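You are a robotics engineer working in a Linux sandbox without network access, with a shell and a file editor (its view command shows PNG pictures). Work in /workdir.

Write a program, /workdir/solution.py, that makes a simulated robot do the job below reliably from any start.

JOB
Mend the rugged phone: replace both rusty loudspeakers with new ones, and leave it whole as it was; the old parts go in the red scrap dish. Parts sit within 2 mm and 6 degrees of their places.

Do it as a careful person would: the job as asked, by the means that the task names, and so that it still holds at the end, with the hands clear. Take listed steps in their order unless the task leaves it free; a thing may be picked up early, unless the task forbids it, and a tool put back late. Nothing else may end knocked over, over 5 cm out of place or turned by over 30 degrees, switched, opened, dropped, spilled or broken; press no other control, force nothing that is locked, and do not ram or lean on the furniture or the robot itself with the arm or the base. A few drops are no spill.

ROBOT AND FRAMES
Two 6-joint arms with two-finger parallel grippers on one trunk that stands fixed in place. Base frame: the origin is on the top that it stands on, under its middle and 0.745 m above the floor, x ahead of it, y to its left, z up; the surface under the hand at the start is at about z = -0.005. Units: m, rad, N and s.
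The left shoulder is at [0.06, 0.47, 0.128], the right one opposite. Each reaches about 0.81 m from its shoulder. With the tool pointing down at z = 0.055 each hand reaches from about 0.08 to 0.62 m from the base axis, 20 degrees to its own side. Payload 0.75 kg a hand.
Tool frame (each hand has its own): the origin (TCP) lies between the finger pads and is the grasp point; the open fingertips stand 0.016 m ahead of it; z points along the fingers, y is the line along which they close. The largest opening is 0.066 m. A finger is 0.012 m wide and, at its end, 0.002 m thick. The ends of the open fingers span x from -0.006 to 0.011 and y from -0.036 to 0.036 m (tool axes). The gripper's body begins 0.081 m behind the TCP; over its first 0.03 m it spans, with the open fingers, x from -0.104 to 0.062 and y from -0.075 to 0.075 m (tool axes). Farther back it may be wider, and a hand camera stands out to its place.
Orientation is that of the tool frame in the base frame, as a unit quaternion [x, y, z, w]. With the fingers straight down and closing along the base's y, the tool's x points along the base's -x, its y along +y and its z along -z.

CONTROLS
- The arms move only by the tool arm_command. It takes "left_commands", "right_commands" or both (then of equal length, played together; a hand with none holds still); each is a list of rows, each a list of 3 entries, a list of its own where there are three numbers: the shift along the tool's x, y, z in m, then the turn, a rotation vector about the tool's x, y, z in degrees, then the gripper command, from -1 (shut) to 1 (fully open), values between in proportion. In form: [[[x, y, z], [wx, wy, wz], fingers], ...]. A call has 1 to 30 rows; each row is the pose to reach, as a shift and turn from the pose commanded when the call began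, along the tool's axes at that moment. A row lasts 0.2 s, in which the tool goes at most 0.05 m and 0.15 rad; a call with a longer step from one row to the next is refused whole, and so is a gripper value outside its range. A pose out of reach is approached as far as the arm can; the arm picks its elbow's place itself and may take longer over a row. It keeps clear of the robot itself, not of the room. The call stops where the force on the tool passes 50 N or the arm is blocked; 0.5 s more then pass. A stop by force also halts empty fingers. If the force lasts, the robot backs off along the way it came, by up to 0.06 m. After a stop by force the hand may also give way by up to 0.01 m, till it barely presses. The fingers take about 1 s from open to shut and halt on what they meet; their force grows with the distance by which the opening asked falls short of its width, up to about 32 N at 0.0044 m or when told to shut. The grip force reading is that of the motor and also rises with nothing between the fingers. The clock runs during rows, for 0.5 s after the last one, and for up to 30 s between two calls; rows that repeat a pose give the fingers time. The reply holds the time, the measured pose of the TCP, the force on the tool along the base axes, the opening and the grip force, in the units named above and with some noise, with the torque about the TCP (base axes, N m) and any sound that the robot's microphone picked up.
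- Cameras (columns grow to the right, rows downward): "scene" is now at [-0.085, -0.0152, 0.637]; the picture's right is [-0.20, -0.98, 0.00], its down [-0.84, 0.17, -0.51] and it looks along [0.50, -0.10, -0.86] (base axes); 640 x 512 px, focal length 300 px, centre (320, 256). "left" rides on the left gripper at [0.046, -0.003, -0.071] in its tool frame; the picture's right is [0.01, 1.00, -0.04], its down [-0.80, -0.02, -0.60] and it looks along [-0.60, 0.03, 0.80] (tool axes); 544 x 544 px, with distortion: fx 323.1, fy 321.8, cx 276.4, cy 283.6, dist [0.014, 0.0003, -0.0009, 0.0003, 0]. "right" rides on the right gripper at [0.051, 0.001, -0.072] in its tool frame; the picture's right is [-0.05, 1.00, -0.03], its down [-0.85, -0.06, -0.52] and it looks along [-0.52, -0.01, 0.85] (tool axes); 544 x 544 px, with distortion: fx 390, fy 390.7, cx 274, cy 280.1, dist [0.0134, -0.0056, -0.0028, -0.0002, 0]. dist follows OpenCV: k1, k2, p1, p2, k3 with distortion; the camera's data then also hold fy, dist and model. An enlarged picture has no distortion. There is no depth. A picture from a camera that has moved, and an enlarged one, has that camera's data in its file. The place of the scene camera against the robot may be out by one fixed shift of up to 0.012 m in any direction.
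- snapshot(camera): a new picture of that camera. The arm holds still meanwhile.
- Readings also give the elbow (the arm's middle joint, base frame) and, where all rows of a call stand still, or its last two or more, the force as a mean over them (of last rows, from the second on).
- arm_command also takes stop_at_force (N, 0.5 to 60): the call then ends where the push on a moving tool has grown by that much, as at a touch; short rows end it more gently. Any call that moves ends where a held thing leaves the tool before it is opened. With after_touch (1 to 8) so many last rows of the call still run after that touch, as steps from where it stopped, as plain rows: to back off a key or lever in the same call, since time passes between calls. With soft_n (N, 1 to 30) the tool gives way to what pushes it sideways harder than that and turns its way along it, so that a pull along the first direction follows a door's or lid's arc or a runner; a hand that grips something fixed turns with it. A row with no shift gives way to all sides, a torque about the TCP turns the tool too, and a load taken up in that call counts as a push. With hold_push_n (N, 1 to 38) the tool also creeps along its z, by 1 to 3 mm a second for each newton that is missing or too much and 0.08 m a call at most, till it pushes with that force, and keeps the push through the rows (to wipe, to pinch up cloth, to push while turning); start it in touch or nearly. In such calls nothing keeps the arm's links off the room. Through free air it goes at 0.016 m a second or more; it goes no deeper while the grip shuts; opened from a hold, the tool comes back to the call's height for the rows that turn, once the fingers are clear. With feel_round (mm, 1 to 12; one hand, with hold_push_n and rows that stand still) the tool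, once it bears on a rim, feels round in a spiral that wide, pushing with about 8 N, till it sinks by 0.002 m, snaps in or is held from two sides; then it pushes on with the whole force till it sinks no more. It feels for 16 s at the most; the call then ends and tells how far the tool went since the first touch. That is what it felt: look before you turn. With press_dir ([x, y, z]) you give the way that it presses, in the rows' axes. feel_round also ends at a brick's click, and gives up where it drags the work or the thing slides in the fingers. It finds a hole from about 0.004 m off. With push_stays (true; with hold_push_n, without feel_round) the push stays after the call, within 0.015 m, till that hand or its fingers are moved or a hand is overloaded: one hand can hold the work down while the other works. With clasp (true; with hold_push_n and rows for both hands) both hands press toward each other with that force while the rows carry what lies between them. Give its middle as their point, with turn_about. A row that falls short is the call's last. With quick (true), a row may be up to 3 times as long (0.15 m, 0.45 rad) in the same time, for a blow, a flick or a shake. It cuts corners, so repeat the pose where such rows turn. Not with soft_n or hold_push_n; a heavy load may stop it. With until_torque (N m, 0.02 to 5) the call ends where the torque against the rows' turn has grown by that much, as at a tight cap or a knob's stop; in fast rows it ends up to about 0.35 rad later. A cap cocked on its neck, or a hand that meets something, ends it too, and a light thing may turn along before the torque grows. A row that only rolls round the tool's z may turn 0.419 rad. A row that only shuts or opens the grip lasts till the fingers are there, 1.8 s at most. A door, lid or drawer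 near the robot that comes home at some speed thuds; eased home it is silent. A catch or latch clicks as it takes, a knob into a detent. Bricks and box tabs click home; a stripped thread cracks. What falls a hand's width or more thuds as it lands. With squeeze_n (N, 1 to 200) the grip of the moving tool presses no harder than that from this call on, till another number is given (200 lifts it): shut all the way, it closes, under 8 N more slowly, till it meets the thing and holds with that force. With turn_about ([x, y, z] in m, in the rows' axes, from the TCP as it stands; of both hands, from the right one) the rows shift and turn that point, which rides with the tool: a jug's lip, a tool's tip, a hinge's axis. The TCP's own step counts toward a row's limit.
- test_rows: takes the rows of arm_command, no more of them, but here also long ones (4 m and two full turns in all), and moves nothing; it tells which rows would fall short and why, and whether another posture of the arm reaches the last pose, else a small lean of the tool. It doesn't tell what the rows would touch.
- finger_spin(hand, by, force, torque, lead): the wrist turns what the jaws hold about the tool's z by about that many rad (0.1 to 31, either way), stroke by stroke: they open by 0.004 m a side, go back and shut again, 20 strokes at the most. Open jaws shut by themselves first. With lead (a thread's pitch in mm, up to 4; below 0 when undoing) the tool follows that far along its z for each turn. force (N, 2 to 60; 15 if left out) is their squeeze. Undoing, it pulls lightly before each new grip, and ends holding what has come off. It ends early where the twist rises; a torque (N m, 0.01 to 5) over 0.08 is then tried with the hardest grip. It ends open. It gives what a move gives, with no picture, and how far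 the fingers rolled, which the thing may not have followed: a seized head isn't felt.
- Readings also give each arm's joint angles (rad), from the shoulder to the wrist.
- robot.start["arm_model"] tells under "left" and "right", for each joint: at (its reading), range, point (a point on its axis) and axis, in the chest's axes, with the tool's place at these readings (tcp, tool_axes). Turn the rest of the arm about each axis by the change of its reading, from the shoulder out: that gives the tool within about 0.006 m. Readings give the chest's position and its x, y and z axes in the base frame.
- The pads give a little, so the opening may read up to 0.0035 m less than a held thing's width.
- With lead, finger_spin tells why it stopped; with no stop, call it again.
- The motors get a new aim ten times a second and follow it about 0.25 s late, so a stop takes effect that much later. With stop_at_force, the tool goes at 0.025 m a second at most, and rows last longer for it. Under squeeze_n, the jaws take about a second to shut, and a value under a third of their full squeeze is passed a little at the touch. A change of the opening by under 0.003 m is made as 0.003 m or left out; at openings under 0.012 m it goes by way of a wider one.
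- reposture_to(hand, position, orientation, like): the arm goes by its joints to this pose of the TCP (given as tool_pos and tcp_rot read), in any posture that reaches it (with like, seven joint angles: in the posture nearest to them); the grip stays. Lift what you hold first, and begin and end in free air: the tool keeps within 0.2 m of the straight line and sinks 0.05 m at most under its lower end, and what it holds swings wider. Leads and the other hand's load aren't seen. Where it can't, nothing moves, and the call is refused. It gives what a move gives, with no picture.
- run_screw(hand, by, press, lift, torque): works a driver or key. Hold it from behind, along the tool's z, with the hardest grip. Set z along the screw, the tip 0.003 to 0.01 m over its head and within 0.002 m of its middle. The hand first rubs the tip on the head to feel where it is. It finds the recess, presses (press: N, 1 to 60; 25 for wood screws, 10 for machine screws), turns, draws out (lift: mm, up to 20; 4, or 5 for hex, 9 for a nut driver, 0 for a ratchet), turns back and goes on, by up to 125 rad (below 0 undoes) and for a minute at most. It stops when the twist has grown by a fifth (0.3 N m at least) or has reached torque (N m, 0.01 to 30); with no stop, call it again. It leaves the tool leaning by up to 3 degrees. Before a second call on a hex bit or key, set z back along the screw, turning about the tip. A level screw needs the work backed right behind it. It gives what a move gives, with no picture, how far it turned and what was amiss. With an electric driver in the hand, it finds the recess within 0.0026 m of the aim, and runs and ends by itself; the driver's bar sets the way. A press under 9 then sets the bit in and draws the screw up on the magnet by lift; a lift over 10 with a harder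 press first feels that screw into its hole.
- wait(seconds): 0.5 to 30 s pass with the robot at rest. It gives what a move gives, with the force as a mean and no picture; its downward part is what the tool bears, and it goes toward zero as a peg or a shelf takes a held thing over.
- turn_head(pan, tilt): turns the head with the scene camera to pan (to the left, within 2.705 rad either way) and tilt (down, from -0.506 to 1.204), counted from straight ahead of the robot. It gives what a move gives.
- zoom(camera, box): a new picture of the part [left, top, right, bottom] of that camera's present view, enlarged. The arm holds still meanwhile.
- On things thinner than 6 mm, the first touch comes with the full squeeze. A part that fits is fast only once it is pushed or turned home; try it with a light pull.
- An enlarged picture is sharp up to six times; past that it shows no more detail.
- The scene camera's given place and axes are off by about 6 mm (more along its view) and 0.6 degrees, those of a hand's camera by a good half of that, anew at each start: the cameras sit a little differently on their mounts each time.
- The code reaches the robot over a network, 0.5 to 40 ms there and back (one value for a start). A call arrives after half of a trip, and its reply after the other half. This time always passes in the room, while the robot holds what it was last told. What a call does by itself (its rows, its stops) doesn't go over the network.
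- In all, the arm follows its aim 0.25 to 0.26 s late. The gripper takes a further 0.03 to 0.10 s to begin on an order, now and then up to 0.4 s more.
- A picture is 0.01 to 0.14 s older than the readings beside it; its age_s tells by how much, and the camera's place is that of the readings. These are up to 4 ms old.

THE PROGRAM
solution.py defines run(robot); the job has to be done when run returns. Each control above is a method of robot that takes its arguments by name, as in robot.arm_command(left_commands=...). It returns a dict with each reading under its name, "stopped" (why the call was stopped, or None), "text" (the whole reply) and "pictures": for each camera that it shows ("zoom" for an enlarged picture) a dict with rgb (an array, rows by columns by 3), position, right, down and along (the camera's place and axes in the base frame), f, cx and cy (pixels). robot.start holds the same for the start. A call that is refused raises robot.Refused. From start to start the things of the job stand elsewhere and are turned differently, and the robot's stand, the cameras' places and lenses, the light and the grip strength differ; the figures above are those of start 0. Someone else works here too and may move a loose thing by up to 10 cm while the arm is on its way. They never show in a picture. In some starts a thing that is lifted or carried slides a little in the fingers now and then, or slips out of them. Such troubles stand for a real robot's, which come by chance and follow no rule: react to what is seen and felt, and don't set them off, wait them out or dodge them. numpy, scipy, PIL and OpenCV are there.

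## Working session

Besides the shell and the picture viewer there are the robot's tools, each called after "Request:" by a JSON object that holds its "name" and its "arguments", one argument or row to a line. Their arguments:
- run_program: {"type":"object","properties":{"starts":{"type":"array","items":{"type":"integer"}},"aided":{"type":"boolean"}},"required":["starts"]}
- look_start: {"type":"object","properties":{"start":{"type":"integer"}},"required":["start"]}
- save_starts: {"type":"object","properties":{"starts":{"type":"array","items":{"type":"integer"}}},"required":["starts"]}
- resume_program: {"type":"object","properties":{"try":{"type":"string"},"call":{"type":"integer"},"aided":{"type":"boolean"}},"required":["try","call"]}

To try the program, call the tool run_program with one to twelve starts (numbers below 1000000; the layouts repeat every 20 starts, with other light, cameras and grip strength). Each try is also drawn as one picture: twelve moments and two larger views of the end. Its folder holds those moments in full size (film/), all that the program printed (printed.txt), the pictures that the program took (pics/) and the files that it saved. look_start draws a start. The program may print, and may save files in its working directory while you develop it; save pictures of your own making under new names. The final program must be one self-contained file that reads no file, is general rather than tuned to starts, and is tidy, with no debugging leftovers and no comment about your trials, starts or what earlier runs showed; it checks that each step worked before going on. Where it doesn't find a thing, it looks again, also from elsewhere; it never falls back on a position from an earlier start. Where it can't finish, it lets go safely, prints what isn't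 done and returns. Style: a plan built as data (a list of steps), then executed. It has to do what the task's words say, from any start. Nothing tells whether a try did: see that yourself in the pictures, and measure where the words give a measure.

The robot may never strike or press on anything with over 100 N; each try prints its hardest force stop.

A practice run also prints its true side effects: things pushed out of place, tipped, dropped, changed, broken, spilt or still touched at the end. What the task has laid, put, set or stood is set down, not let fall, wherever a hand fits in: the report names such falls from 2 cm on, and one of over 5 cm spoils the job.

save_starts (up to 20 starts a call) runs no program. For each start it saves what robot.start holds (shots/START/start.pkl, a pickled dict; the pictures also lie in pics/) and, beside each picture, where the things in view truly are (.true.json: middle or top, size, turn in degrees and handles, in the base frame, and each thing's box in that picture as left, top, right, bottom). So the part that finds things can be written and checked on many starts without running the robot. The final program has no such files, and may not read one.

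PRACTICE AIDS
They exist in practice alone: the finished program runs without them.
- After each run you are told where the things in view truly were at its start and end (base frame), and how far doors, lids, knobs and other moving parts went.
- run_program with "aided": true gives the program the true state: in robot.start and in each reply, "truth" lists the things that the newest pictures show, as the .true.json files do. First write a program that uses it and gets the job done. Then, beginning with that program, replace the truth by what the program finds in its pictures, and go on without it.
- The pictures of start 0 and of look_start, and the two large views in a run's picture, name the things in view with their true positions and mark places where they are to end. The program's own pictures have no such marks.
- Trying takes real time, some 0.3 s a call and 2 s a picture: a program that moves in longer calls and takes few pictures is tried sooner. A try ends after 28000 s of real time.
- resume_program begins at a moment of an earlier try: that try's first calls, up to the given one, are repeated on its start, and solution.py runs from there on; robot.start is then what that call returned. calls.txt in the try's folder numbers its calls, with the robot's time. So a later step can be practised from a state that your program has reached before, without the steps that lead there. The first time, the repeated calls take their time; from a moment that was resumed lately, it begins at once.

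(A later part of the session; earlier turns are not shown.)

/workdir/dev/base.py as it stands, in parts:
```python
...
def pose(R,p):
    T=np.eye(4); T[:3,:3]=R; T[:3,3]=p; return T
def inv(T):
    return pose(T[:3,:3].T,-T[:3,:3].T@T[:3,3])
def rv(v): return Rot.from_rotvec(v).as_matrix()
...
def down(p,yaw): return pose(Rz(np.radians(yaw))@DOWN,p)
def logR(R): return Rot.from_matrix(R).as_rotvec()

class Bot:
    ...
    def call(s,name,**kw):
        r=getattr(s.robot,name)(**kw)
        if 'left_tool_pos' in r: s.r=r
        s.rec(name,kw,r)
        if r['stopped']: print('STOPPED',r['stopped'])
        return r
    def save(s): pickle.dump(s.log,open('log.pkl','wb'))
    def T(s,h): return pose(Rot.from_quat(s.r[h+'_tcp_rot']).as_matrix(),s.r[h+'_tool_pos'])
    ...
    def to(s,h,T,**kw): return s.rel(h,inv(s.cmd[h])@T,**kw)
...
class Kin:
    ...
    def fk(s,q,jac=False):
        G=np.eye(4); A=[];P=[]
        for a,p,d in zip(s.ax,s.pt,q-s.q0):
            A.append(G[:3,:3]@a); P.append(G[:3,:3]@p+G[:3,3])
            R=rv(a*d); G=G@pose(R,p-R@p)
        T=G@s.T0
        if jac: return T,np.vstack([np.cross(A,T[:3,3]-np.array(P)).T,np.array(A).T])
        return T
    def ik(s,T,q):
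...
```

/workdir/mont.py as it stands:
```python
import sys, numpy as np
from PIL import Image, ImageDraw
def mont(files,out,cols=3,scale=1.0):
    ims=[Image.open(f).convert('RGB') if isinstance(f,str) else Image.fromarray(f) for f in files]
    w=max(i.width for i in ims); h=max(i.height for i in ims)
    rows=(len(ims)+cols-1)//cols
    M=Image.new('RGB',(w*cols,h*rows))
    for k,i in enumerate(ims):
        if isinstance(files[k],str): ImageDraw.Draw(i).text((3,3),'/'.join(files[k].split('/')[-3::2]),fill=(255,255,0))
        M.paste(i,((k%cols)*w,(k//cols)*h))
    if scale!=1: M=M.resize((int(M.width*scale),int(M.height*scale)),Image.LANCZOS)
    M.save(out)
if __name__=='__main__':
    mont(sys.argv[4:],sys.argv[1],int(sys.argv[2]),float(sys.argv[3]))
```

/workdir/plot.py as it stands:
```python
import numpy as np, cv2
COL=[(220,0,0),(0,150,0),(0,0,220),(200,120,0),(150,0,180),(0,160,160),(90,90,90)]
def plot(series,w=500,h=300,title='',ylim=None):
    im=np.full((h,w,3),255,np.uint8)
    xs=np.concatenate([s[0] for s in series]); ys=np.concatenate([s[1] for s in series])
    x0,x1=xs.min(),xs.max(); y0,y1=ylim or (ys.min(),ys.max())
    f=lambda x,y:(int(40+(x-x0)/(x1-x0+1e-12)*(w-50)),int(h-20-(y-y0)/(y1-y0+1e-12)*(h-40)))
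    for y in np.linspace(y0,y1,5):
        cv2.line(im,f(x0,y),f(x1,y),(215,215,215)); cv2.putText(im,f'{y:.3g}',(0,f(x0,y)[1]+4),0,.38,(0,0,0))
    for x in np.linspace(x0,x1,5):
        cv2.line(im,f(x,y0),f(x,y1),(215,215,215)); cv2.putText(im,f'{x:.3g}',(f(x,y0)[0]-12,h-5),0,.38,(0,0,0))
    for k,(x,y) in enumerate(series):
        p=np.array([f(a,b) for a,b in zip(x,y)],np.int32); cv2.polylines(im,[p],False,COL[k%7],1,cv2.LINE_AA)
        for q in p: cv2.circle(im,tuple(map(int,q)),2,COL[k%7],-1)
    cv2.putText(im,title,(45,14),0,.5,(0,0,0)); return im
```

View /workdir/tmp/a.png

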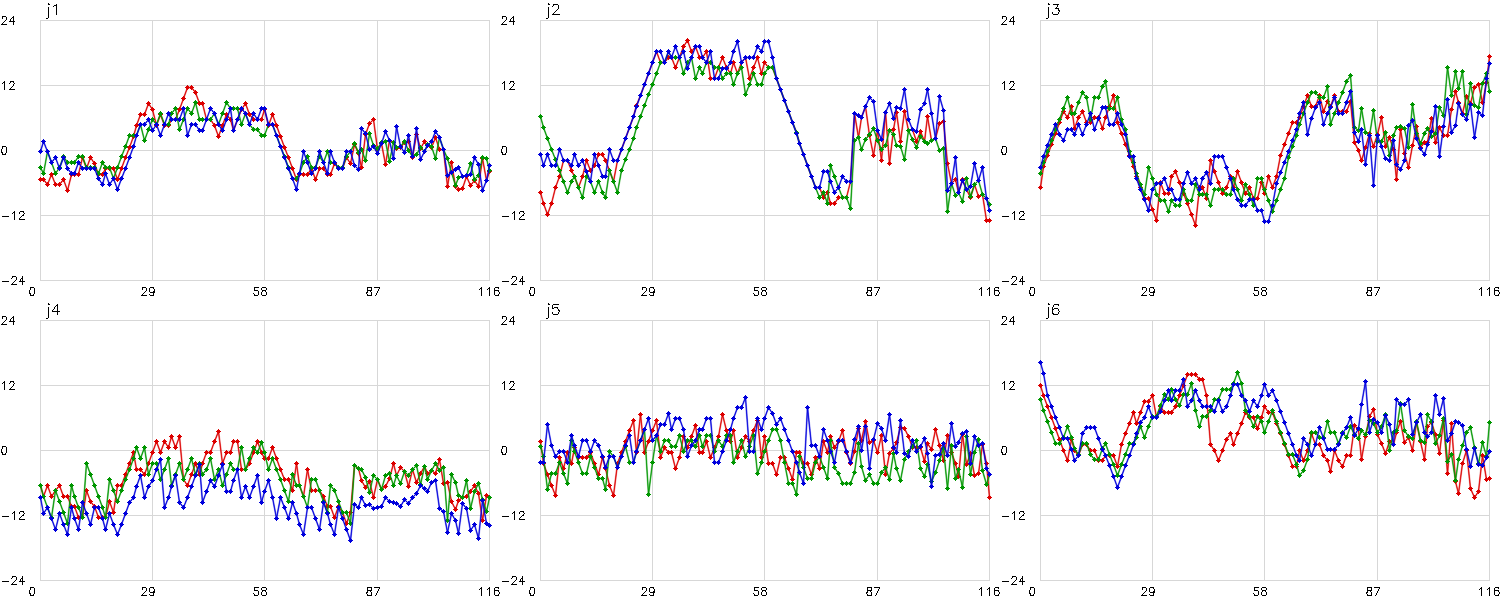

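```bash
cd /workdir; cat > tmp/an3.py <<'EOF'
import sys,glob; sys.path[:0]=['dev','.']
from base import *
np.set_printoptions(precision=2,suppress=True,linewidth=200)
for d in sorted(glob.glob('runs/008*')):
    L=pickle.load(open(d+'/log.pkl','rb'))
    K=Kin(L[0][2],'left'); E=[];TA=[];DP=[]
    for i,(n,kw,r,c) in enumerate(L[3:]):
        q=np.array(r['left_joint angles'])[K.idx]; F,J=K.fk(q,True)
        E.append(q-K.ik(c['left'],q)); TA.append(J.T@np.r_[r['left_ft_force'],r['left_moment']]); DP.append(F[:3,3]-r['left_tool_pos'])
    E=np.array(E);TA=np.array(TA)
    up=np.r_[10:21,75:81]; dn=np.r_[35:61]
    print(d,'K',(TA[up].mean(0)-TA[dn].mean(0))/(E[up].mean(0)-E[dn].mean(0)))
    print(' centre',(E[up].mean(0)+E[dn].mean(0))*500,'band',(E[up].mean(0)-E[dn].mean(0))*500,'tau c',(TA[up].mean(0)+TA[dn].mean(0))/2,'tau b',(TA[up].mean(0)-TA[dn].mean(0))/2,'tau sd',TA[dn].std(0),'E sd',E[dn].std(0)*1e3)
    print(' fk-pos',np.mean(DP,0)*1e3,np.std(DP,0)*1e3)
    X=(E[dn]-E[dn].mean(0))@J.T*1e3; print(' cart sd',X.std(0),'autocorr',[round(np.corrcoef(X[1:,k],X[:-1,k])[0,1],2) for k in range(6)])
EOF
python3 tmp/an3.py
```

```text
runs/008_start0 K [  22.32  -14.26  244.83   29.92 -761.26   19.88]
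 centre [ 1.73  5.47 -0.11 -6.13 -0.26  2.7 ] band [ -5.01 -10.63   6.97  -4.92  -1.44  -3.9 ] tau c [ 0.03  0.23  0.08 -0.   -0.05 -0.  ] tau b [-0.11  0.15  1.71 -0.15  1.1  -0.08] tau sd [0.14 0.3  0.44 0.07 0.17 0.03] E sd [2.27 1.89 2.5  2.48 2.54 4.74]
 fk-pos [-0.09  0.03  0.07] [0.25 0.26 0.31]
 cart sd [0.42 0.76 0.52 2.33 2.21 2.79] autocorr [np.float64(0.12), np.float64(0.68), np.float64(0.44), np.float64(0.05), np.float64(0.46), np.float64(0.69)]
runs/008_start1 K [  23.76  -22.74  210.98   41.82 -500.48   16.73]
 centre [ 1.54  3.77  0.66 -5.84 -1.38  4.43] band [ -4.29 -10.66   8.81  -3.04  -2.3   -3.94] tau c [ 0.01  0.16 -0.05 -0.01 -0.12  0.  ] tau b [-0.1   0.24  1.86 -0.13  1.15 -0.07] tau sd [0.19 0.18 0.23 0.08 0.13 0.03] E sd [1.72 1.72 1.63 1.97 1.88 2.89]
 fk-pos [-0.13  0.03 -0.12] [0.31 0.25 0.31]
 cart sd [0.51 0.31 0.49 2.14 1.73 2.36] autocorr [np.float64(0.58), np.float64(0.2), np.float64(0.51), np.float64(0.68), np.float64(-0.32), np.float64(0.25)]
runs/008_start22 K [  20.13   -9.96  233.96   39.36 -514.48   15.12]
 centre [ 1.    6.61 -0.38 -9.98  1.66  5.23] band [ -4.58 -10.67   6.92  -3.18  -2.07  -4.34] tau c [ 0.05  0.19  0.06  0.   -0.05 -0.  ] tau b [-0.09  0.11  1.62 -0.13  1.06 -0.07] tau sd [0.17 0.3  0.4  0.09 0.17 0.03] E sd [1.49 1.9  3.44 2.17 3.3  1.69]
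 fk-pos [-0.08  0.03  0.09] [0.25 0.25 0.31]
 cart sd [0.64 0.73 0.64 2.58 2.52 2.19] autocorr [np.float64(0.14), np.float64(0.72), np.float64(0.48), np.float64(0.4), np.float64(0.02), np.float64(0.37)]
```

```bash
cd /workdir; cat >> tmp/an3.py <<'EOF'
    W=np.array([np.r_[r['left_ft_force'],r['left_moment']] for n,kw,r,c in L[3:]])
    t3=W[:,:3]@J[:3]; t6=W[:,3:]@J[3:]
    print(' Fonly',(t3[up].mean(0)-t3[dn].mean(0))/(E[up].mean(0)-E[dn].mean(0)),' Monly',(t6[up].mean(0)-t6[dn].mean(0))/(E[up].mean(0)-E[dn].mean(0)), 'W',W[up].mean(0),W[dn].mean(0))
L=pickle.load(open('runs/006_start0/log.pkl','rb'))+pickle.load(open('runs/007_start0/log.pkl','rb'))[3:24]
K=Kin(L[0][2],'left');E=[];W=[]
for n,kw,r,c in L[3:]:
    if 'left_tool_pos' not in r: continue
    q=np.array(r['left_joint angles'])[K.idx]; F,J=K.fk(q,True)
    E.append(q-K.ik(c['left'],q)); W.append(np.r_[r['left_ft_force'],r['left_moment']])
E=np.array(E);W=np.array(W)
A=np.linalg.lstsq(np.c_[E,np.ones(len(E))],W,rcond=None)[0]; print(A.T); print(J.T@A.T); print(J); print((W-np.c_[E,np.ones(len(E))]@A).std(0))
EOF
python3 tmp/an3.py | grep -v -e centre -e fk-pos -e cart
```

```text
runs/008_start0 K [  22.32  -14.26  244.83   29.92 -761.26   19.88]
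 Fonly [  41.02  -17.66  251.27   17.73 -787.63    0.12]  Monly [-15.46   3.5   -5.34  13.14  26.06  19.79] W [-2.06  5.08 -0.61 -0.02 -0.06 -0.08] [ 2.33 -5.47 -0.54  0.01  0.05  0.08]
runs/008_start1 K [  23.76  -22.74  210.98   41.82 -500.48   16.73]
 Fonly [  42.9   -27.43  217.35   25.26 -523.31    0.07]  Monly [-15.29   4.81  -5.83  18.01  22.44  16.55] W [-2.07  5.08 -0.71 -0.03 -0.05 -0.06] [ 2.72 -6.02 -0.17  0.03  0.05  0.07]
runs/008_start22 K [  20.13   -9.96  233.96   39.36 -514.48   15.12]
 Fonly [  37.26  -12.83  239.56   21.34 -530.32    0.1 ]  Monly [-14.38   2.95  -4.54  18.61  15.48  15.04] W [-2.09  4.83 -0.41 -0.01 -0.06 -0.07] [ 2.27 -5.28 -0.57  0.01  0.04  0.06]
[[  42.44   52.64 -168.97  -74.52 -159.33  -52.84   -0.69]
 [-228.17 -150.05  369.9   -45.13  366.76   54.74    0.69]
 [   5.77 -102.63 -193.52  158.7  -124.21  -27.39    1.13]
 [   0.44   -0.17   -3.75   13.46    4.59    1.32    0.09]
 [  -1.63    0.28   -1.42   -9.66   -2.94    0.55   -0.08]
 [   0.06    0.37    0.4     3.64    2.82    8.69   -0.  ]]
[[ 22.65   5.19   0.78  32.31  -4.76   2.04   0.15]
 [-10.47  37.15  90.52 -58.01  68.46  15.29  -0.39]
 [-71.43 -20.25 175.4  -39.28 160.94  31.14   0.02]
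 [  8.6    2.91   1.03   4.05  -3.99   7.94  -0.04]
 [-45.33 -31.75  77.13   6.28  82.8   15.72   0.23]
 [  0.09   0.38   0.36   3.66   2.78   8.68  -0.  ]]
[[-0.38 -0.01 -0.13 -0.17 -0.08  0.  ]
 [-0.17  0.03  0.28 -0.08  0.18 -0.  ]
 [-0.   -0.42 -0.28 -0.    0.   -0.  ]
 [ 0.    0.91  0.91 -0.38  0.91 -0.  ]
 [ 0.    0.41  0.41  0.85  0.41 -0.  ]
 [-1.    0.    0.    0.36  0.    1.  ]]
[0.73 1.4  0.68 0.05 0.04 0.02]
```

```bash
cd /workdir; cat >> dev/base.py <<'EOF'

SAG=np.array([0,5,0,0,0,0])*1e-3
BAND=np.array([4.6,10.7,7.6,3.7,2,4])*1e-3
STIFF=np.array([43,265,227,78,37,10.4])
class Arm:
    def __init__(s,b,h):
        s.b=b; s.h=h; s.K=Kin(b.robot.start,h)
        s.hi=BAND-SAG; s.lo=-BAND-SAG; s.qc=s.K.ik(b.cmd[h],s.q())
    def q(s):
        q=np.array(s.b.r[s.h+'_joint angles'])[s.K.idx]
        F,J=s.K.fk(q,True)
        return q+np.linalg.pinv(J[:3])@(np.array(s.b.r[s.h+'_tool_pos'])-F[:3,3])
    def T(s): return s.K.fk(s.q())
    def send(s,qs,grip=None,**kw):
        b,h=s.b,s.h
        if grip is not None: b.grip[h]=grip
        rows=[]
        for q in qs:
            D=inv(b.cmd[h])@s.K.fk(q); rows.append([D[:3,3].tolist(),np.degrees(logR(D[:3,:3])).tolist(),b.grip[h]])
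        b.cmd[h]=s.K.fk(qs[-1]); s.qc=np.array(qs[-1])
        return b.call('arm_command',**{h+'_commands':rows},**kw)
    def learn(s,q0,gain=0.5):
        q=s.q(); d=s.qc-q; m=q-q0
        up=(m>7e-4); dn=(m<-7e-4)
        dh=np.where(up,gain*(d-s.hi),np.maximum(d-s.hi,0)); dl=np.where(dn,gain*(d-s.lo),np.minimum(d-s.lo,0))
        s.hi=s.hi+dh+0.7*dl; s.lo=s.lo+dl+0.7*dh
    def lead(s,dq,eps):
        return (s.hi+s.lo)/2+(s.hi-s.lo)/2*np.clip(dq/eps,-1,1)
    def move(s,T,step=0.025,force=None,learn=True):
        A=s.T(); q0=s.q(); w=logR(T[:3,:3]@A[:3,:3].T); t=T[:3,3]-A[:3,3]
        n=int(max(1,np.ceil(np.linalg.norm(t)/step),np.ceil(np.linalg.norm(w)/0.12)))
        qs=[];q=q0
        for i in range(n):
            qn=s.K.ik(pose(rv(w*(i+1)/n)@A[:3,:3],A[:3,3]+t*(i+1)/n),q)
            qs.append(qn+s.lead(qn-q,5e-4)+(0 if force is None else s.K.fk(qn,True)[1][:3].T@force/STIFF)); q=qn
        qs.append(qs[-1])
        for k in range(0,len(qs),30): s.send(qs[k:k+30])
        if force is None and learn: s.learn(q0,0.3)
    def settle(s,T,tol=3e-4,rtol=0.008,n=20):
        for k in range(n):
            q=s.q(); F,J=s.K.fk(q,True); e=T[:3,3]-F[:3,3]; w=logR(T[:3,:3]@F[:3,:3].T)
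            if np.abs(e).max()<tol and np.abs(w).max()<rtol: break
            dq=np.linalg.solve(J,np.r_[e,w])
            dq[3:]*=np.abs(dq[3:])>rtol*0.6
            dq[:3]=np.linalg.solve(J[:3,:3],e-J[:3,3:]@dq[3:])
            dq[:3]*=np.abs(dq[:3])*np.linalg.norm(J[:3,:3],axis=0)>tol*0.5
            s.send([q+0.8*dq+s.lead(dq,1e-5)]); s.learn(q)
        return k,np.round((T[:3,3]-s.T()[:3,3])*1e3,1)
EOF
cat > dev/e4.py <<'EOF'
def run(robot):
    b=Bot(robot); np.set_printoptions(precision=1,suppress=True,linewidth=200)
    try:
        b.to('right',down([0.25,-0.3,0.2],0)); b.to('left',down([0.25,0.3,0.2],0))
        for h,y in (('left',0.1),('right',-0.15)):
            a=Arm(b,h); rng=np.random.default_rng(0); out=[];E=[]
            for k in range(10):
                T=down(np.array([0.25,y,0.11])+rng.normal(size=3)*[.01,.01,.005],-90+rng.normal()*10)
                a.move(T); e0=(T[:3,3]-a.T()[:3,3])*1e3
                out.append((round(np.linalg.norm(e0),1),a.settle(T)[0]))
                if k>6:
                  for i in range(5):
                    T[2,3]-=0.003; a.move(T); E.append((T[:3,3]-a.T()[:3,3])*1e3)
            print(h,np.array(out).T,a.lo*1e3,a.hi*1e3,np.mean(E,0),np.std(E,0),np.abs(E).max(0))
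            a.move(down([0.25,3*y,0.2],0))
    finally: b.save()
EOF
cat dev/base.py dev/e4.py > solution.py
```

```text
(no output)
```

Request:
{"name": "run_program", "arguments": {
  "starts": [0,22],
  "aided": true
}}

```text
start 0: the program ran to its end; ended at 304 s after 386 calls; force stops 0; side effects: none; picture: runs/009_start0/film.png
truly, at the start (base frame, m): clamped rugged phone middle [0.229, 0.09, 0.017], turned -114.0 degrees; new loudspeaker middle [0.225, -0.119, 0.011], turned -96.0 degrees; new loudspeaker middle [0.142, -0.109, 0.011], turned -79.0 degrees; phone back cover middle [0.229, 0.09, 0.032], turned -114.0 degrees; red scrap dish top [0.138, -0.189, 0.004], turned -99.0 degrees; rugged phone leaflet middle [0.449, 0.006, 0.125], turned -88.0 degrees; phone job board middle [0.198, 0.017, 0.001], turned -91.0 degrees; red scrap dish middle [0.138, -0.189, 0.008], turned -99.0 degrees
truly, at the end (base frame, m): clamped rugged phone middle [0.229, 0.09, 0.017], turned -114.0 degrees; new loudspeaker middle [0.225, -0.119, 0.011], turned -96.0 degrees; new loudspeaker middle [0.142, -0.109, 0.011], turned -79.0 degrees; phone back cover middle [0.229, 0.09, 0.032], turned -114.0 degrees; red scrap dish top [0.138, -0.189, 0.004], turned -99.0 degrees; lead box middle [0.068, -0.657, 0.034], turned -37.0 degrees; red scrap dish middle [0.138, -0.189, 0.008], turned -99.0 degrees; phone job board middle [0.198, 0.017, 0.001], turned -91.0 degrees; wrapped phone middle [0.202, -0.758, 0.003], turned -10.0 degrees; rugged phone leaflet middle [0.449, 0.006, 0.125], turned -88.0 degrees; teal mailer left inner wall middle [0.008, -0.732, -0.004], turned to 0.0 degrees (shut 90.0, open 0.0); teal mailer left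 lid wing middle [0.176, -0.813, -0.004], turned to 0.0 degrees (shut 90.0, open 0.0); teal mailer left back ear middle [0.09, -0.803, -0.004], turned to 0.0 degrees (shut 90.0, open 0.0); teal mailer left wall top middle [0.007, -0.762, -0.004], turned to 0.0 degrees (shut 90.0, open 0.0)
truly, parts that move: teal mailer left inner wall turns from 90 (shut) to 0 (open) degrees: 0 at the start, 0 to 0 on the way, 0 at the end; teal mailer left lid wing turns from 90 (shut) to 0 (open) degrees: 0 at the start, 0 to 0 on the way, 0 at the end; teal mailer left back ear turns from 90 (shut) to 0 (open) degrees: 0 at the start, 0 to 0 on the way, 0 at the end; teal mailer left wall top turns from 90 (shut) to 0 (open) degrees: 0 at the start, 0 to 0 on the way, 0 at the end
left [[ 2.8  2.   2.1  0.8  1.8  2.9  1.   3.   1.5  3.7]
 [19.   9.  19.  19.  19.  19.   3.   8.  19.   4. ]] [ -8.8 -20.9  -1.3   2.3 -10.   -1.9] [ 3.7 -3.  13.8  5.5 -4.6  8.4] [ 0.2 -0.1  0.8] [0.3 0.6 1.2] [0.9 1.1 2.6]
right [[ 0.6  2.7  2.1  2.8  0.7  1.3  3.4  1.2  3.2  1.5]
 [19.  19.  19.  19.   9.  19.  19.  19.  19.  19. ]] [-6.6 -3.1 -3.5  2.2 -0.  -5.4] [ 4.  11.3  6.3  5.2  2.8  2. ] [-0.4 -0.6 -0.7] [0.6 0.9 0.6] [1.3 2.7 2.1]

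start 22: the program ran to its end; ended at 213 s after 259 calls; force stops 0; side effects: none; picture: runs/009_start22/film.png
truly, at the start (base frame, m): clamped rugged phone middle [0.25, 0.103, 0.022], turned -88.0 degrees; new loudspeaker middle [0.319, -0.108, 0.017], turned -86.0 degrees; new loudspeaker middle [0.25, -0.119, 0.017], turned -77.0 degrees; phone back cover middle [0.25, 0.103, 0.038], turned -88.0 degrees; red scrap dish top [0.303, -0.205, 0.009], turned 104.0 degrees; red scrap dish middle [0.303, -0.205, 0.013], turned 104.0 degrees; rugged phone leaflet middle [0.521, 0.105, 0.122], turned -81.0 degrees; phone job board middle [0.269, 0.018, 0.006], turned -81.0 degrees
truly, at the end (base frame, m): clamped rugged phone middle [0.25, 0.103, 0.022], turned -88.0 degrees; new loudspeaker middle [0.319, -0.108, 0.017], turned -86.0 degrees; new loudspeaker middle [0.25, -0.119, 0.017], turned -77.0 degrees; phone back cover middle [0.25, 0.103, 0.038], turned -88.0 degrees; red scrap dish top [0.303, -0.205, 0.009], turned 104.0 degrees; red scrap dish middle [0.303, -0.205, 0.013], turned 104.0 degrees; lead box middle [0.165, -0.688, 0.01], turned 38.0 degrees; phone job board middle [0.269, 0.018, 0.006], turned -81.0 degrees; wrapped phone middle [0.346, -0.717, 0.008], turned 4.0 degrees; rugged phone leaflet middle [0.521, 0.105, 0.122], turned -81.0 degrees
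left [[ 1.8  1.5  4.3  3.4  2.3  0.7  0.9  1.8  2.9  1.9]
 [ 9.   4.   6.   3.  12.   1.   2.  19.  13.  15. ]] [ -6.5 -17.4  -1.6   8.9  -5.4  -4.8] [ 3.7  0.7 10.9 10.4 -2.2 -0.4] [-0.1  0.2 -0.6] [0.3 0.6 0.6] [0.6 1.  1.8]
right [[ 2.8  2.8  1.6  1.   2.1  1.2  1.3  1.6  1.4  2.5]
 [ 6.  19.  15.  19.   9.  19.   3.   4.  11.  12. ]] [-5.  -4.2 -5.1  0.6 -1.  -1.1] [3.3 7.  8.6 5.  1.3 3.5] [-0.2 -0.3 -0.2] [0.6 0.9 0.7] [1.1 1.9 1.3]
```

```bash
cd /workdir; cat > tmp/an4.py <<'EOF'
import sys,glob; sys.path[:0]=['dev','.']
from base import *
np.set_printoptions(precision=1,suppress=True,linewidth=200,formatter={'float':lambda x:f'{x:5.1f}'})
L=pickle.load(open(sys.argv[1]+'/log.pkl','rb')); h=sys.argv[2]
K=Kin(L[0][2],h); pq=None
for i in range(int(sys.argv[3]),int(sys.argv[4])):
    n,kw,r,c=L[i]
    if h+'_tool_pos' not in r: continue
    q=np.array(r[h+'_joint angles'])[K.idx]; qc=K.ik(c[h],q); p=np.array(r[h+'_tool_pos'])
    if pq is not None: print(i,'cmd-q0',(qc-pq)*1e3,'moved',np.round((q-pq)*1e3).astype(int),'dp',(p-pp)*1e3)
    pq=q;pp=p
EOF
python3 tmp/an4.py runs/009_start0 left 36 76
```

```text
37 cmd-q0 [  3.5   7.7  -9.1   8.6  -0.4  -2.3] moved [ 0  3 -4  2  1  2] dp [  0.0  -0.4  -0.5]
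38 cmd-q0 [  4.8  -9.2   7.5   6.4  -1.3  -4.2] moved [ 3  0  0 -2  0 -2] dp [ -1.0  -0.3  -0.3]
39 cmd-q0 [ -8.7 -10.4   7.9   8.6  -1.2  -2.5] moved [ 0  2  6  0 -5  2] dp [ -0.1  -0.3  -1.1]
40 cmd-q0 [ -9.8 -16.2   4.6   8.8   5.0  -4.2] moved [0 0 0 0 0 0] dp [ -0.1   0.3  -0.3]
41 cmd-q0 [-10.8 -20.0   4.7   8.8   5.4  -4.2] moved [ 0 -2  0  0  2  0] dp [ -0.3   0.7   0.2]
42 cmd-q0 [-11.7 -18.6  -9.4   8.8   3.3  -4.2] moved [-1 -1 -7  0  7  0] dp [  0.3  -0.5   3.0]
43 cmd-q0 [-11.5 -18.3  11.3   9.1 -13.9  -4.3] moved [  0   0   0   0 -11  -2] dp [  0.9  -2.0   0.1]
44 cmd-q0 [-12.4 -19.5  16.9   9.1  -2.9  -2.4] moved [-4 -4 12  0 -7  0] dp [  0.6   2.3  -1.9]
45 cmd-q0 [  4.0   2.0  -9.2   9.3  15.0  -2.4] moved [0 0 0 2 6 2] dp [ -0.7   1.0  -0.1]
46 cmd-q0 [  5.6   2.8 -11.9   7.0   6.4  -4.3] moved [ 0  0 -4  0  3  0] dp [  0.1  -0.1   0.9]
47 cmd-q0 [  7.3   5.0 -10.6   7.0   3.1  -4.3] moved [ 2  0  0 -2  2  0] dp [  0.0  -0.1   0.3]
48 cmd-q0 [  6.6   7.7 -12.1   9.4   1.1  -4.3] moved [ 3  0 -3 -1  0  0] dp [ -0.6  -1.1   0.2]
49 cmd-q0 [ -9.0   8.7  -2.3  10.4   0.9  -4.3] moved [-1  2  0  1  0  0] dp [  0.0  -0.1   0.0]
50 cmd-q0 [ -8.5   8.1  -2.9   9.3   1.2  -4.3] moved [ 0  0  0  0 -4  0] dp [  0.5  -0.4   0.0]
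51 cmd-q0 [ -2.2   8.5   6.2   9.1   5.6  -4.3] moved [0 3 0 2 6 0] dp [ -0.7   0.9  -1.6]
52 cmd-q0 [ -9.3 -11.8  -9.5   6.8  -1.3  -4.3] moved [-2  0  0  0  0  0] dp [  0.6   0.2  -0.1]
53 cmd-q0 [  5.7 -12.8 -10.5   7.0  -1.6  -4.3] moved [ 0  0 -2  0  0 -2] dp [  0.4  -0.7   0.6]
54 cmd-q0 [  6.7 -14.2   6.6   6.9  -2.0  -2.3] moved [ 2  0  5  0 -7  0] dp [ -1.0   0.1  -1.5]
55 cmd-q0 [ 29.3 -64.0  81.9   6.4 -25.3 -115.0] moved [  24  -45   72    0  -23 -108] dp [-15.7   9.7  -1.2]
56 cmd-q0 [ -7.7 -19.5  10.6   7.0  -2.9  -3.2] moved [ 0 -4  3  0 -2  0] dp [ -0.2   0.7   0.2]
57 cmd-q0 [ -1.3   5.2  -0.7   6.9   2.7  -3.2] moved [ 0  0  0  0 -3  0] dp [  0.2  -0.3  -0.2]
58 cmd-q0 [ -1.4 -15.4   8.5   6.9   5.6  -3.2] moved [ 0  0  2 -2  5  0] dp [ -0.4   1.6  -0.1]
59 cmd-q0 [  5.7 -16.0   7.4   9.1  -7.6  -3.2] moved [ 0 -1  0  0  0  0] dp [ -0.1  -0.2   0.5]
60 cmd-q0 [ -0.8   5.0   8.2   9.3 -13.0  -3.2] moved [  0   0   4   2 -12   0] dp [  0.1  -1.5  -0.8]
61 cmd-q0 [ -7.8   5.8 -10.9   7.0   5.6  -3.2] moved [ 0  1 -4  0  3  0] dp [ -0.1  -0.1   0.2]
62 cmd-q0 [ -8.9 -15.9   8.3   7.1  -0.1  -3.2] moved [-3  0  4  0 -2  0] dp [  1.3   0.9  -0.8]
63 cmd-q0 [  7.6 -18.0   5.6   6.8   1.7  -3.2] moved [ 1 -3  0  0  0  0] dp [ -0.5  -0.2   1.3]
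64 cmd-q0 [  7.2   5.2  -1.5   6.9   1.9  -3.2] moved [ 0  0  1  0 -1  0] dp [ -0.3  -0.1  -0.1]
65 cmd-q0 [  0.6   7.8 -14.4   7.2   9.3  -3.2] moved [0 0 0 2 3 0] dp [ -0.1   0.7   0.0]
66 cmd-q0 [  9.4   9.7 -16.2   5.1   3.8  -3.2] moved [ 4  0 -3 -4  0  0] dp [ -0.6  -1.4   0.5]
67 cmd-q0 [ -5.6  10.1   1.0   9.8   3.3  -3.2] moved [0 2 0 2 4 0] dp [ -0.6   0.3  -0.1]
68 cmd-q0 [ -8.0   9.8  -5.9   7.6  -1.0  -3.2] moved [-2  3  0  2 -2  0] dp [  0.3   0.1  -1.6]
69 cmd-q0 [ -7.4 -15.2  -5.3   5.3   0.8  -3.2] moved [ 0  0  0  0 -4  0] dp [  0.7  -0.8   0.1]
70 cmd-q0 [ -8.6 -18.6   2.2   5.0   5.4  -3.2] moved [ 0 -2  0  0  4  0] dp [  0.1   0.7   0.2]
71 cmd-q0 [ -8.8 -18.5   3.3   4.7   1.1  -3.2] moved [0 0 0 0 0 0] dp [  0.0   0.2   0.1]
72 cmd-q0 [ -2.6 -19.8   3.9   4.6   1.6  -3.2] moved [-2 -5  0 -5  0  0] dp [  1.0   0.6   2.0]
73 cmd-q0 [  9.2   8.7  -1.9  10.5   2.1  -3.2] moved [7 2 0 1 0 1] dp [ -2.5  -1.3  -1.0]
74 cmd-q0 [ -9.7   7.2   4.0   9.6   1.5  -4.2] moved [0 2 0 0 2 0] dp [ -0.2   0.6  -0.5]
75 cmd-q0 [-13.1   6.3  -8.7   9.5  -0.6  -4.2] moved [-3  3 -5  0  1  0] dp [  1.2  -0.3  -0.5]
```

```bash
cd /workdir; cat > dev/e5.py <<'EOF'
def run(robot):
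    b=Bot(robot); np.set_printoptions(precision=1,suppress=True,linewidth=250)
    try:
        b.to('right',down([0.25,-0.3,0.2],0)); h='left'; a=Arm(b,h)
        T=down([0.25,0.1,0.11],-90); a.move(T); q0=a.K.ik(T,a.q()); sg=np.array([1,1,-1,1,1,1])
        def centre(tag):
            E=[]
            for k in range(6):
                a.send([q0+(-1)**k*sg*(-1)**(i//2)*0.022*(1-(i//2)/12) for i in range(25)]); E.append(a.q()-q0)
            print(tag,np.mean(E,0)*1e3)
        centre('first')
        for size in (0,1e-6,1e-5,1e-4,3e-4,1e-3):
          for n in (1,10):
            P=[]
            for k in range(12):
                b.call('arm_command',left_commands=[[[0,0,size*(-1)**k*(i+1)/n],[0,0,0],1] for i in range(n)]); P.append(np.r_[b.r['left_tool_pos'],a.q()])
            print(size,n,np.round(np.std(np.diff(P,axis=0),0)*1e3,2).tolist())
        centre('second')
        for k in range(60):
            a.send([q0+(-1)**k*np.array([0,.02,.015,0,0,0])])
        centre('third')
        for k in range(60):
            a.send([q0+np.array([.02*np.sin(k*np.pi/2),.02*np.cos(k*np.pi/2),.015*np.sin(k*np.pi/2),0,0,0])])
        centre('fourth')
    finally: b.save()
EOF
cat dev/base.py dev/e5.py > solution.py
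```

```text
(no output)
```

Request:
{"name": "run_program", "arguments": {
  "starts": [0],
  "aided": true
}}

```text
start 0: the program ran to its end; ended at 457 s after 290 calls; force stops 0; side effects: none; picture: runs/010_start0/film.png
truly, at the start (base frame, m): clamped rugged phone middle [0.229, 0.09, 0.017], turned -114.0 degrees; new loudspeaker middle [0.225, -0.119, 0.011], turned -96.0 degrees; new loudspeaker middle [0.142, -0.109, 0.011], turned -79.0 degrees; phone back cover middle [0.229, 0.09, 0.032], turned -114.0 degrees; red scrap dish top [0.138, -0.189, 0.004], turned -99.0 degrees; rugged phone leaflet middle [0.449, 0.006, 0.125], turned -88.0 degrees; phone job board middle [0.198, 0.017, 0.001], turned -91.0 degrees; red scrap dish middle [0.138, -0.189, 0.008], turned -99.0 degrees
truly, at the end (base frame, m): clamped rugged phone middle [0.229, 0.09, 0.017], turned -114.0 degrees; new loudspeaker middle [0.225, -0.119, 0.011], turned -96.0 degrees; new loudspeaker middle [0.142, -0.109, 0.011], turned -79.0 degrees; phone back cover middle [0.229, 0.09, 0.032], turned -114.0 degrees; red scrap dish top [0.138, -0.189, 0.004], turned -99.0 degrees; phone job board middle [0.198, 0.017, 0.001], turned -91.0 degrees; rugged phone leaflet middle [0.449, 0.006, 0.125], turned -88.0 degrees; red scrap dish middle [0.138, -0.189, 0.008], turned -99.0 degrees; lead box middle [0.068, -0.657, 0.034], turned -37.0 degrees
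first [ 0.4  5.2 -2.5 -4.9  0.8  2.8]
0 1 [0.0, 0.0, 0.0, 0.0, 0.0, 0.0, 0.0, 0.0, 0.0]
0 10 [0.0, 0.0, 0.0, 0.0, 0.0, 0.0, 0.0, 0.0, 0.0]
1e-06 1 [0.0, 0.0, 0.03, 0.0, 0.06, 0.01, 0.0, 0.02, 0.0]
1e-06 10 [0.0, 0.03, 0.0, 0.03, 0.04, 0.05, 0.01, 0.05, 0.0]
1e-05 1 [0.0, 0.0, 0.0, 0.0, 0.0, 0.0, 0.0, 0.0, 0.0]
1e-05 10 [0.03, 0.0, 0.03, 0.05, 0.09, 0.08, 0.02, 0.12, 0.0]
0.0001 1 [0.06, 0.06, 0.03, 0.08, 0.07, 0.2, 0.04, 0.62, 0.0]
0.0001 10 [0.03, 0.09, 0.03, 0.03, 0.11, 0.13, 0.01, 0.55, 0.0]
0.0003 1 [0.0, 0.03, 0.0, 0.03, 0.13, 0.18, 0.01, 0.38, 0.0]
0.0003 10 [0.03, 0.06, 0.0, 0.03, 0.08, 0.12, 0.01, 0.46, 0.0]
0.001 1 [0.13, 0.17, 0.03, 0.12, 0.28, 0.32, 0.38, 0.98, 0.0]
0.001 10 [0.12, 0.16, 0.0, 0.3, 0.23, 0.33, 0.49, 1.26, 0.0]
second [ 0.3  3.5  0.7 -5.8  0.7  2. ]
third [-0.4  1.   1.2 -4.1  1.8  2.2]
fourth [ 3.2  7.  -8.7 -6.7  4.7  5.3]
```

```bash
cd /workdir; cat > dev/e5.py <<'EOF'
def run(robot):
    b=Bot(robot); np.set_printoptions(precision=1,suppress=True,linewidth=250)
    try:
        b.to('right',down([0.25,-0.3,0.2],0)); h='left'; a=Arm(b,h)
        T=down([0.25,0.1,0.11],-90); a.move(T); q0=a.K.ik(T,a.q()); sg=np.array([1,1,-1,1,1,1])
        for j in (0,1,2,4):
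            a.send([q0+sg*(-1)**(i//2)*0.022*(1-(i//2)/12) for i in range(25)])
            for x in list(np.arange(0,24,0.6))+list(np.arange(24,-16,-0.8)):
                a.send([q0+np.eye(6)[j]*x*1e-3])
    finally: b.save()
EOF
cat dev/base.py dev/e5.py > solution.py
cat > tmp/an2.py <<'EOF'
import sys,glob; sys.path[:0]=['dev','.']
from base import *
from plot import plot
from mont import mont
L=pickle.load(open('runs/011_start0/log.pkl','rb'))
K=Kin(L[0][2],'left'); Q=[];C=[]
for i,(n,kw,r,c) in enumerate(L[3:]):
    q=np.array(r['left_joint angles'])[K.idx]; Q.append(q); C.append(K.ik(c['left'],q))
Q=(np.array(Q)-C[0])*1e3; C=(np.array(C)-C[0])*1e3; n=len(Q)//4
mont([plot([(np.arange(n),Q[k*n:k*n+n,i]) for i in range(6)]+[(np.arange(n),C[k*n:k*n+n,j])],w=750,h=400,title=f'j{j+1}',ylim=(-16,24)) for k,j in enumerate((0,1,2,4))],'tmp/a.png',2)
EOF
```

```text
(no output)
```

Request:
{"name": "run_program", "arguments": {
  "starts": [0],
  "aided": true
}}

```text
start 0: the program ran to its end; ended at 285 s after 366 calls; force stops 0; side effects: none; picture: runs/011_start0/film.png
truly, at the start (base frame, m): clamped rugged phone middle [0.229, 0.09, 0.017], turned -114.0 degrees; new loudspeaker middle [0.225, -0.119, 0.011], turned -96.0 degrees; new loudspeaker middle [0.142, -0.109, 0.011], turned -79.0 degrees; phone back cover middle [0.229, 0.09, 0.032], turned -114.0 degrees; red scrap dish top [0.138, -0.189, 0.004], turned -99.0 degrees; rugged phone leaflet middle [0.449, 0.006, 0.125], turned -88.0 degrees; phone job board middle [0.198, 0.017, 0.001], turned -91.0 degrees; red scrap dish middle [0.138, -0.189, 0.008], turned -99.0 degrees
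truly, at the end (base frame, m): clamped rugged phone middle [0.229, 0.09, 0.017], turned -114.0 degrees; new loudspeaker middle [0.225, -0.119, 0.011], turned -96.0 degrees; new loudspeaker middle [0.142, -0.109, 0.011], turned -79.0 degrees; phone back cover middle [0.229, 0.09, 0.032], turned -114.0 degrees; red scrap dish top [0.138, -0.189, 0.004], turned -99.0 degrees; phone job board middle [0.198, 0.017, 0.001], turned -91.0 degrees; rugged phone leaflet middle [0.449, 0.006, 0.125], turned -88.0 degrees; red scrap dish middle [0.138, -0.189, 0.008], turned -99.0 degrees; lead box middle [0.068, -0.657, 0.034], turned -37.0 degrees
```

```bash
cd /workdir; python3 tmp/an2.py
```

```text
(no output)
```

View /workdir/tmp/a.png

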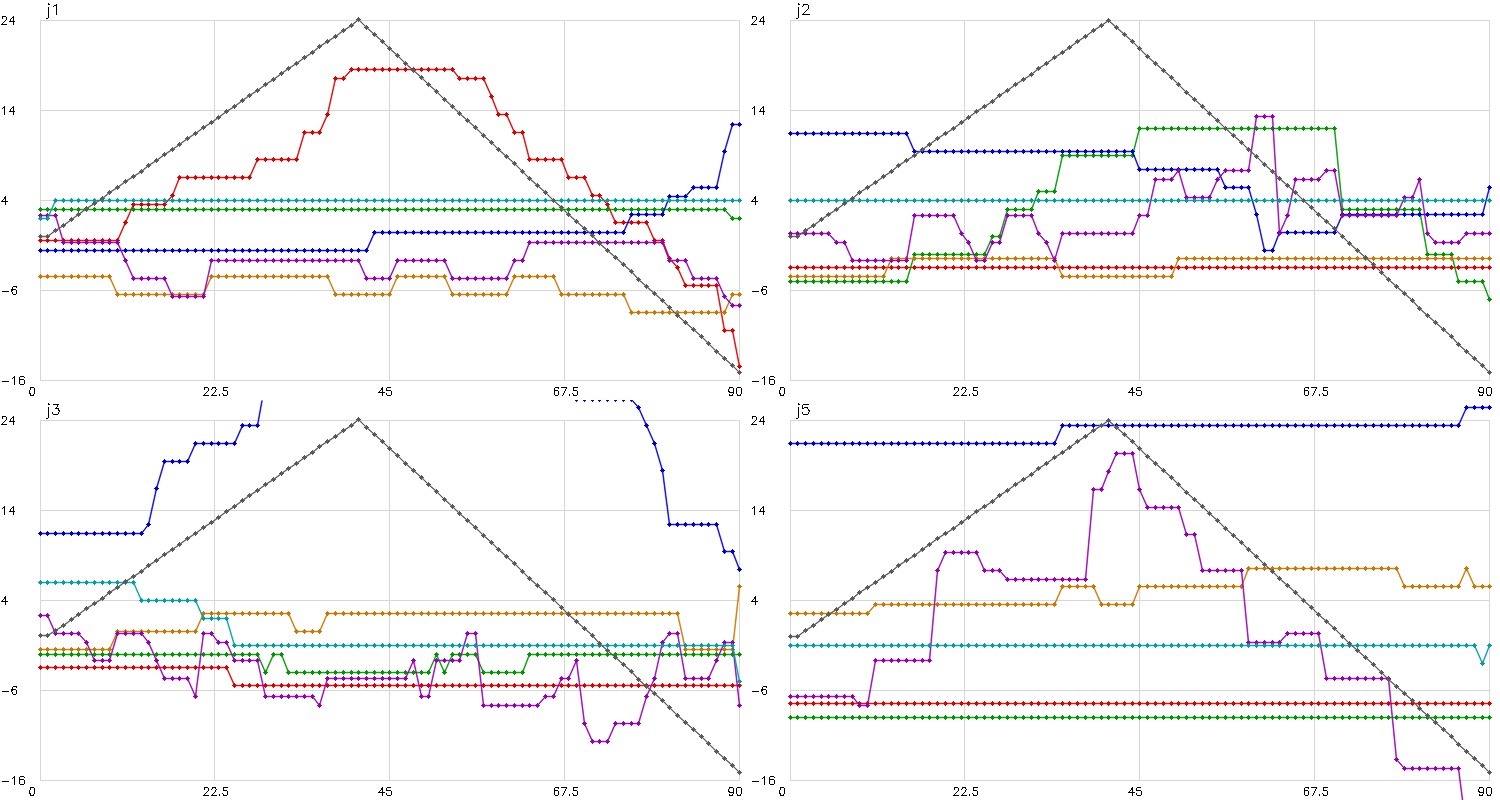

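```bash
cd /workdir; cat > dev/e5.py <<'EOF'
def run(robot):
    b=Bot(robot); np.set_printoptions(precision=1,suppress=True,linewidth=250)
    try:
        b.to('right',down([0.25,-0.3,0.2],0)); h='left'; a=Arm(b,h)
        T=down([0.25,0.1,0.13],-63); a.move(T)
        for t,w in (([2e-4,0,0],[0,0,0]),([0,2e-4,0],[0,0,0]),([0,0,2e-4],[0,0,0]),([0,1.4e-4,0],[0,0,0]),([0,0,0],[0,0,.05]),([0,0,0],[0,.05,0])):
            b.call('arm_command',left_commands=[[[x*50 for x in t],[x*50 for x in w],1]])
            for k in range(50):
                b.call('arm_command',left_commands=[[t,w,1]])
    finally: b.save()
EOF
cat dev/base.py dev/e5.py > solution.py
cat > tmp/an2.py <<'EOF'
import sys,glob; sys.path[:0]=['dev','.']
from base import *
from plot import plot
from mont import mont
L=pickle.load(open(sorted(glob.glob('runs/*/log.pkl'))[-1],'rb'))
T=[pose(Rot.from_quat(r['left_tcp_rot']).as_matrix(),r['left_tool_pos']) for n,kw,r,c in L[3:]]
ims=[]
for k in range(6):
    D=[inv(T[51*k])@t for t in T[51*k:51*k+51]]
    X=np.array([np.r_[d[:3,3]*1e3,logR(d[:3,:3])*200] for d in D])
    ims.append(plot([(np.arange(51),X[:,i]) for i in range(6)],w=500,h=330,title=str(L[5+51*k][1]['left_commands']),ylim=(-4,12)))
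mont(ims,'tmp/a.png',3)
EOF
```

```text
(no output)
```

Request:
{"name": "run_program", "arguments": {
  "starts": [0],
  "aided": true
}}

```text
start 0: the program ran to its end; ended at 223 s after 308 calls; force stops 0; side effects: none; picture: runs/012_start0/film.png
truly, at the start (base frame, m): clamped rugged phone middle [0.229, 0.09, 0.017], turned -114.0 degrees; new loudspeaker middle [0.225, -0.119, 0.011], turned -96.0 degrees; new loudspeaker middle [0.142, -0.109, 0.011], turned -79.0 degrees; phone back cover middle [0.229, 0.09, 0.032], turned -114.0 degrees; red scrap dish top [0.138, -0.189, 0.004], turned -99.0 degrees; rugged phone leaflet middle [0.449, 0.006, 0.125], turned -88.0 degrees; phone job board middle [0.198, 0.017, 0.001], turned -91.0 degrees; red scrap dish middle [0.138, -0.189, 0.008], turned -99.0 degrees
truly, at the end (base frame, m): clamped rugged phone middle [0.229, 0.09, 0.017], turned -114.0 degrees; new loudspeaker middle [0.225, -0.119, 0.011], turned -96.0 degrees; new loudspeaker middle [0.142, -0.109, 0.011], turned -79.0 degrees; phone back cover middle [0.229, 0.09, 0.032], turned -114.0 degrees; red scrap dish top [0.138, -0.189, 0.004], turned -99.0 degrees; phone job board middle [0.198, 0.017, 0.001], turned -91.0 degrees; rugged phone leaflet middle [0.449, 0.006, 0.125], turned -88.0 degrees; red scrap dish middle [0.138, -0.189, 0.008], turned -99.0 degrees; lead box middle [0.068, -0.657, 0.034], turned -37.0 degrees
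```

```bash
cd /workdir; python3 tmp/an2.py
```

```text
(no output)
```

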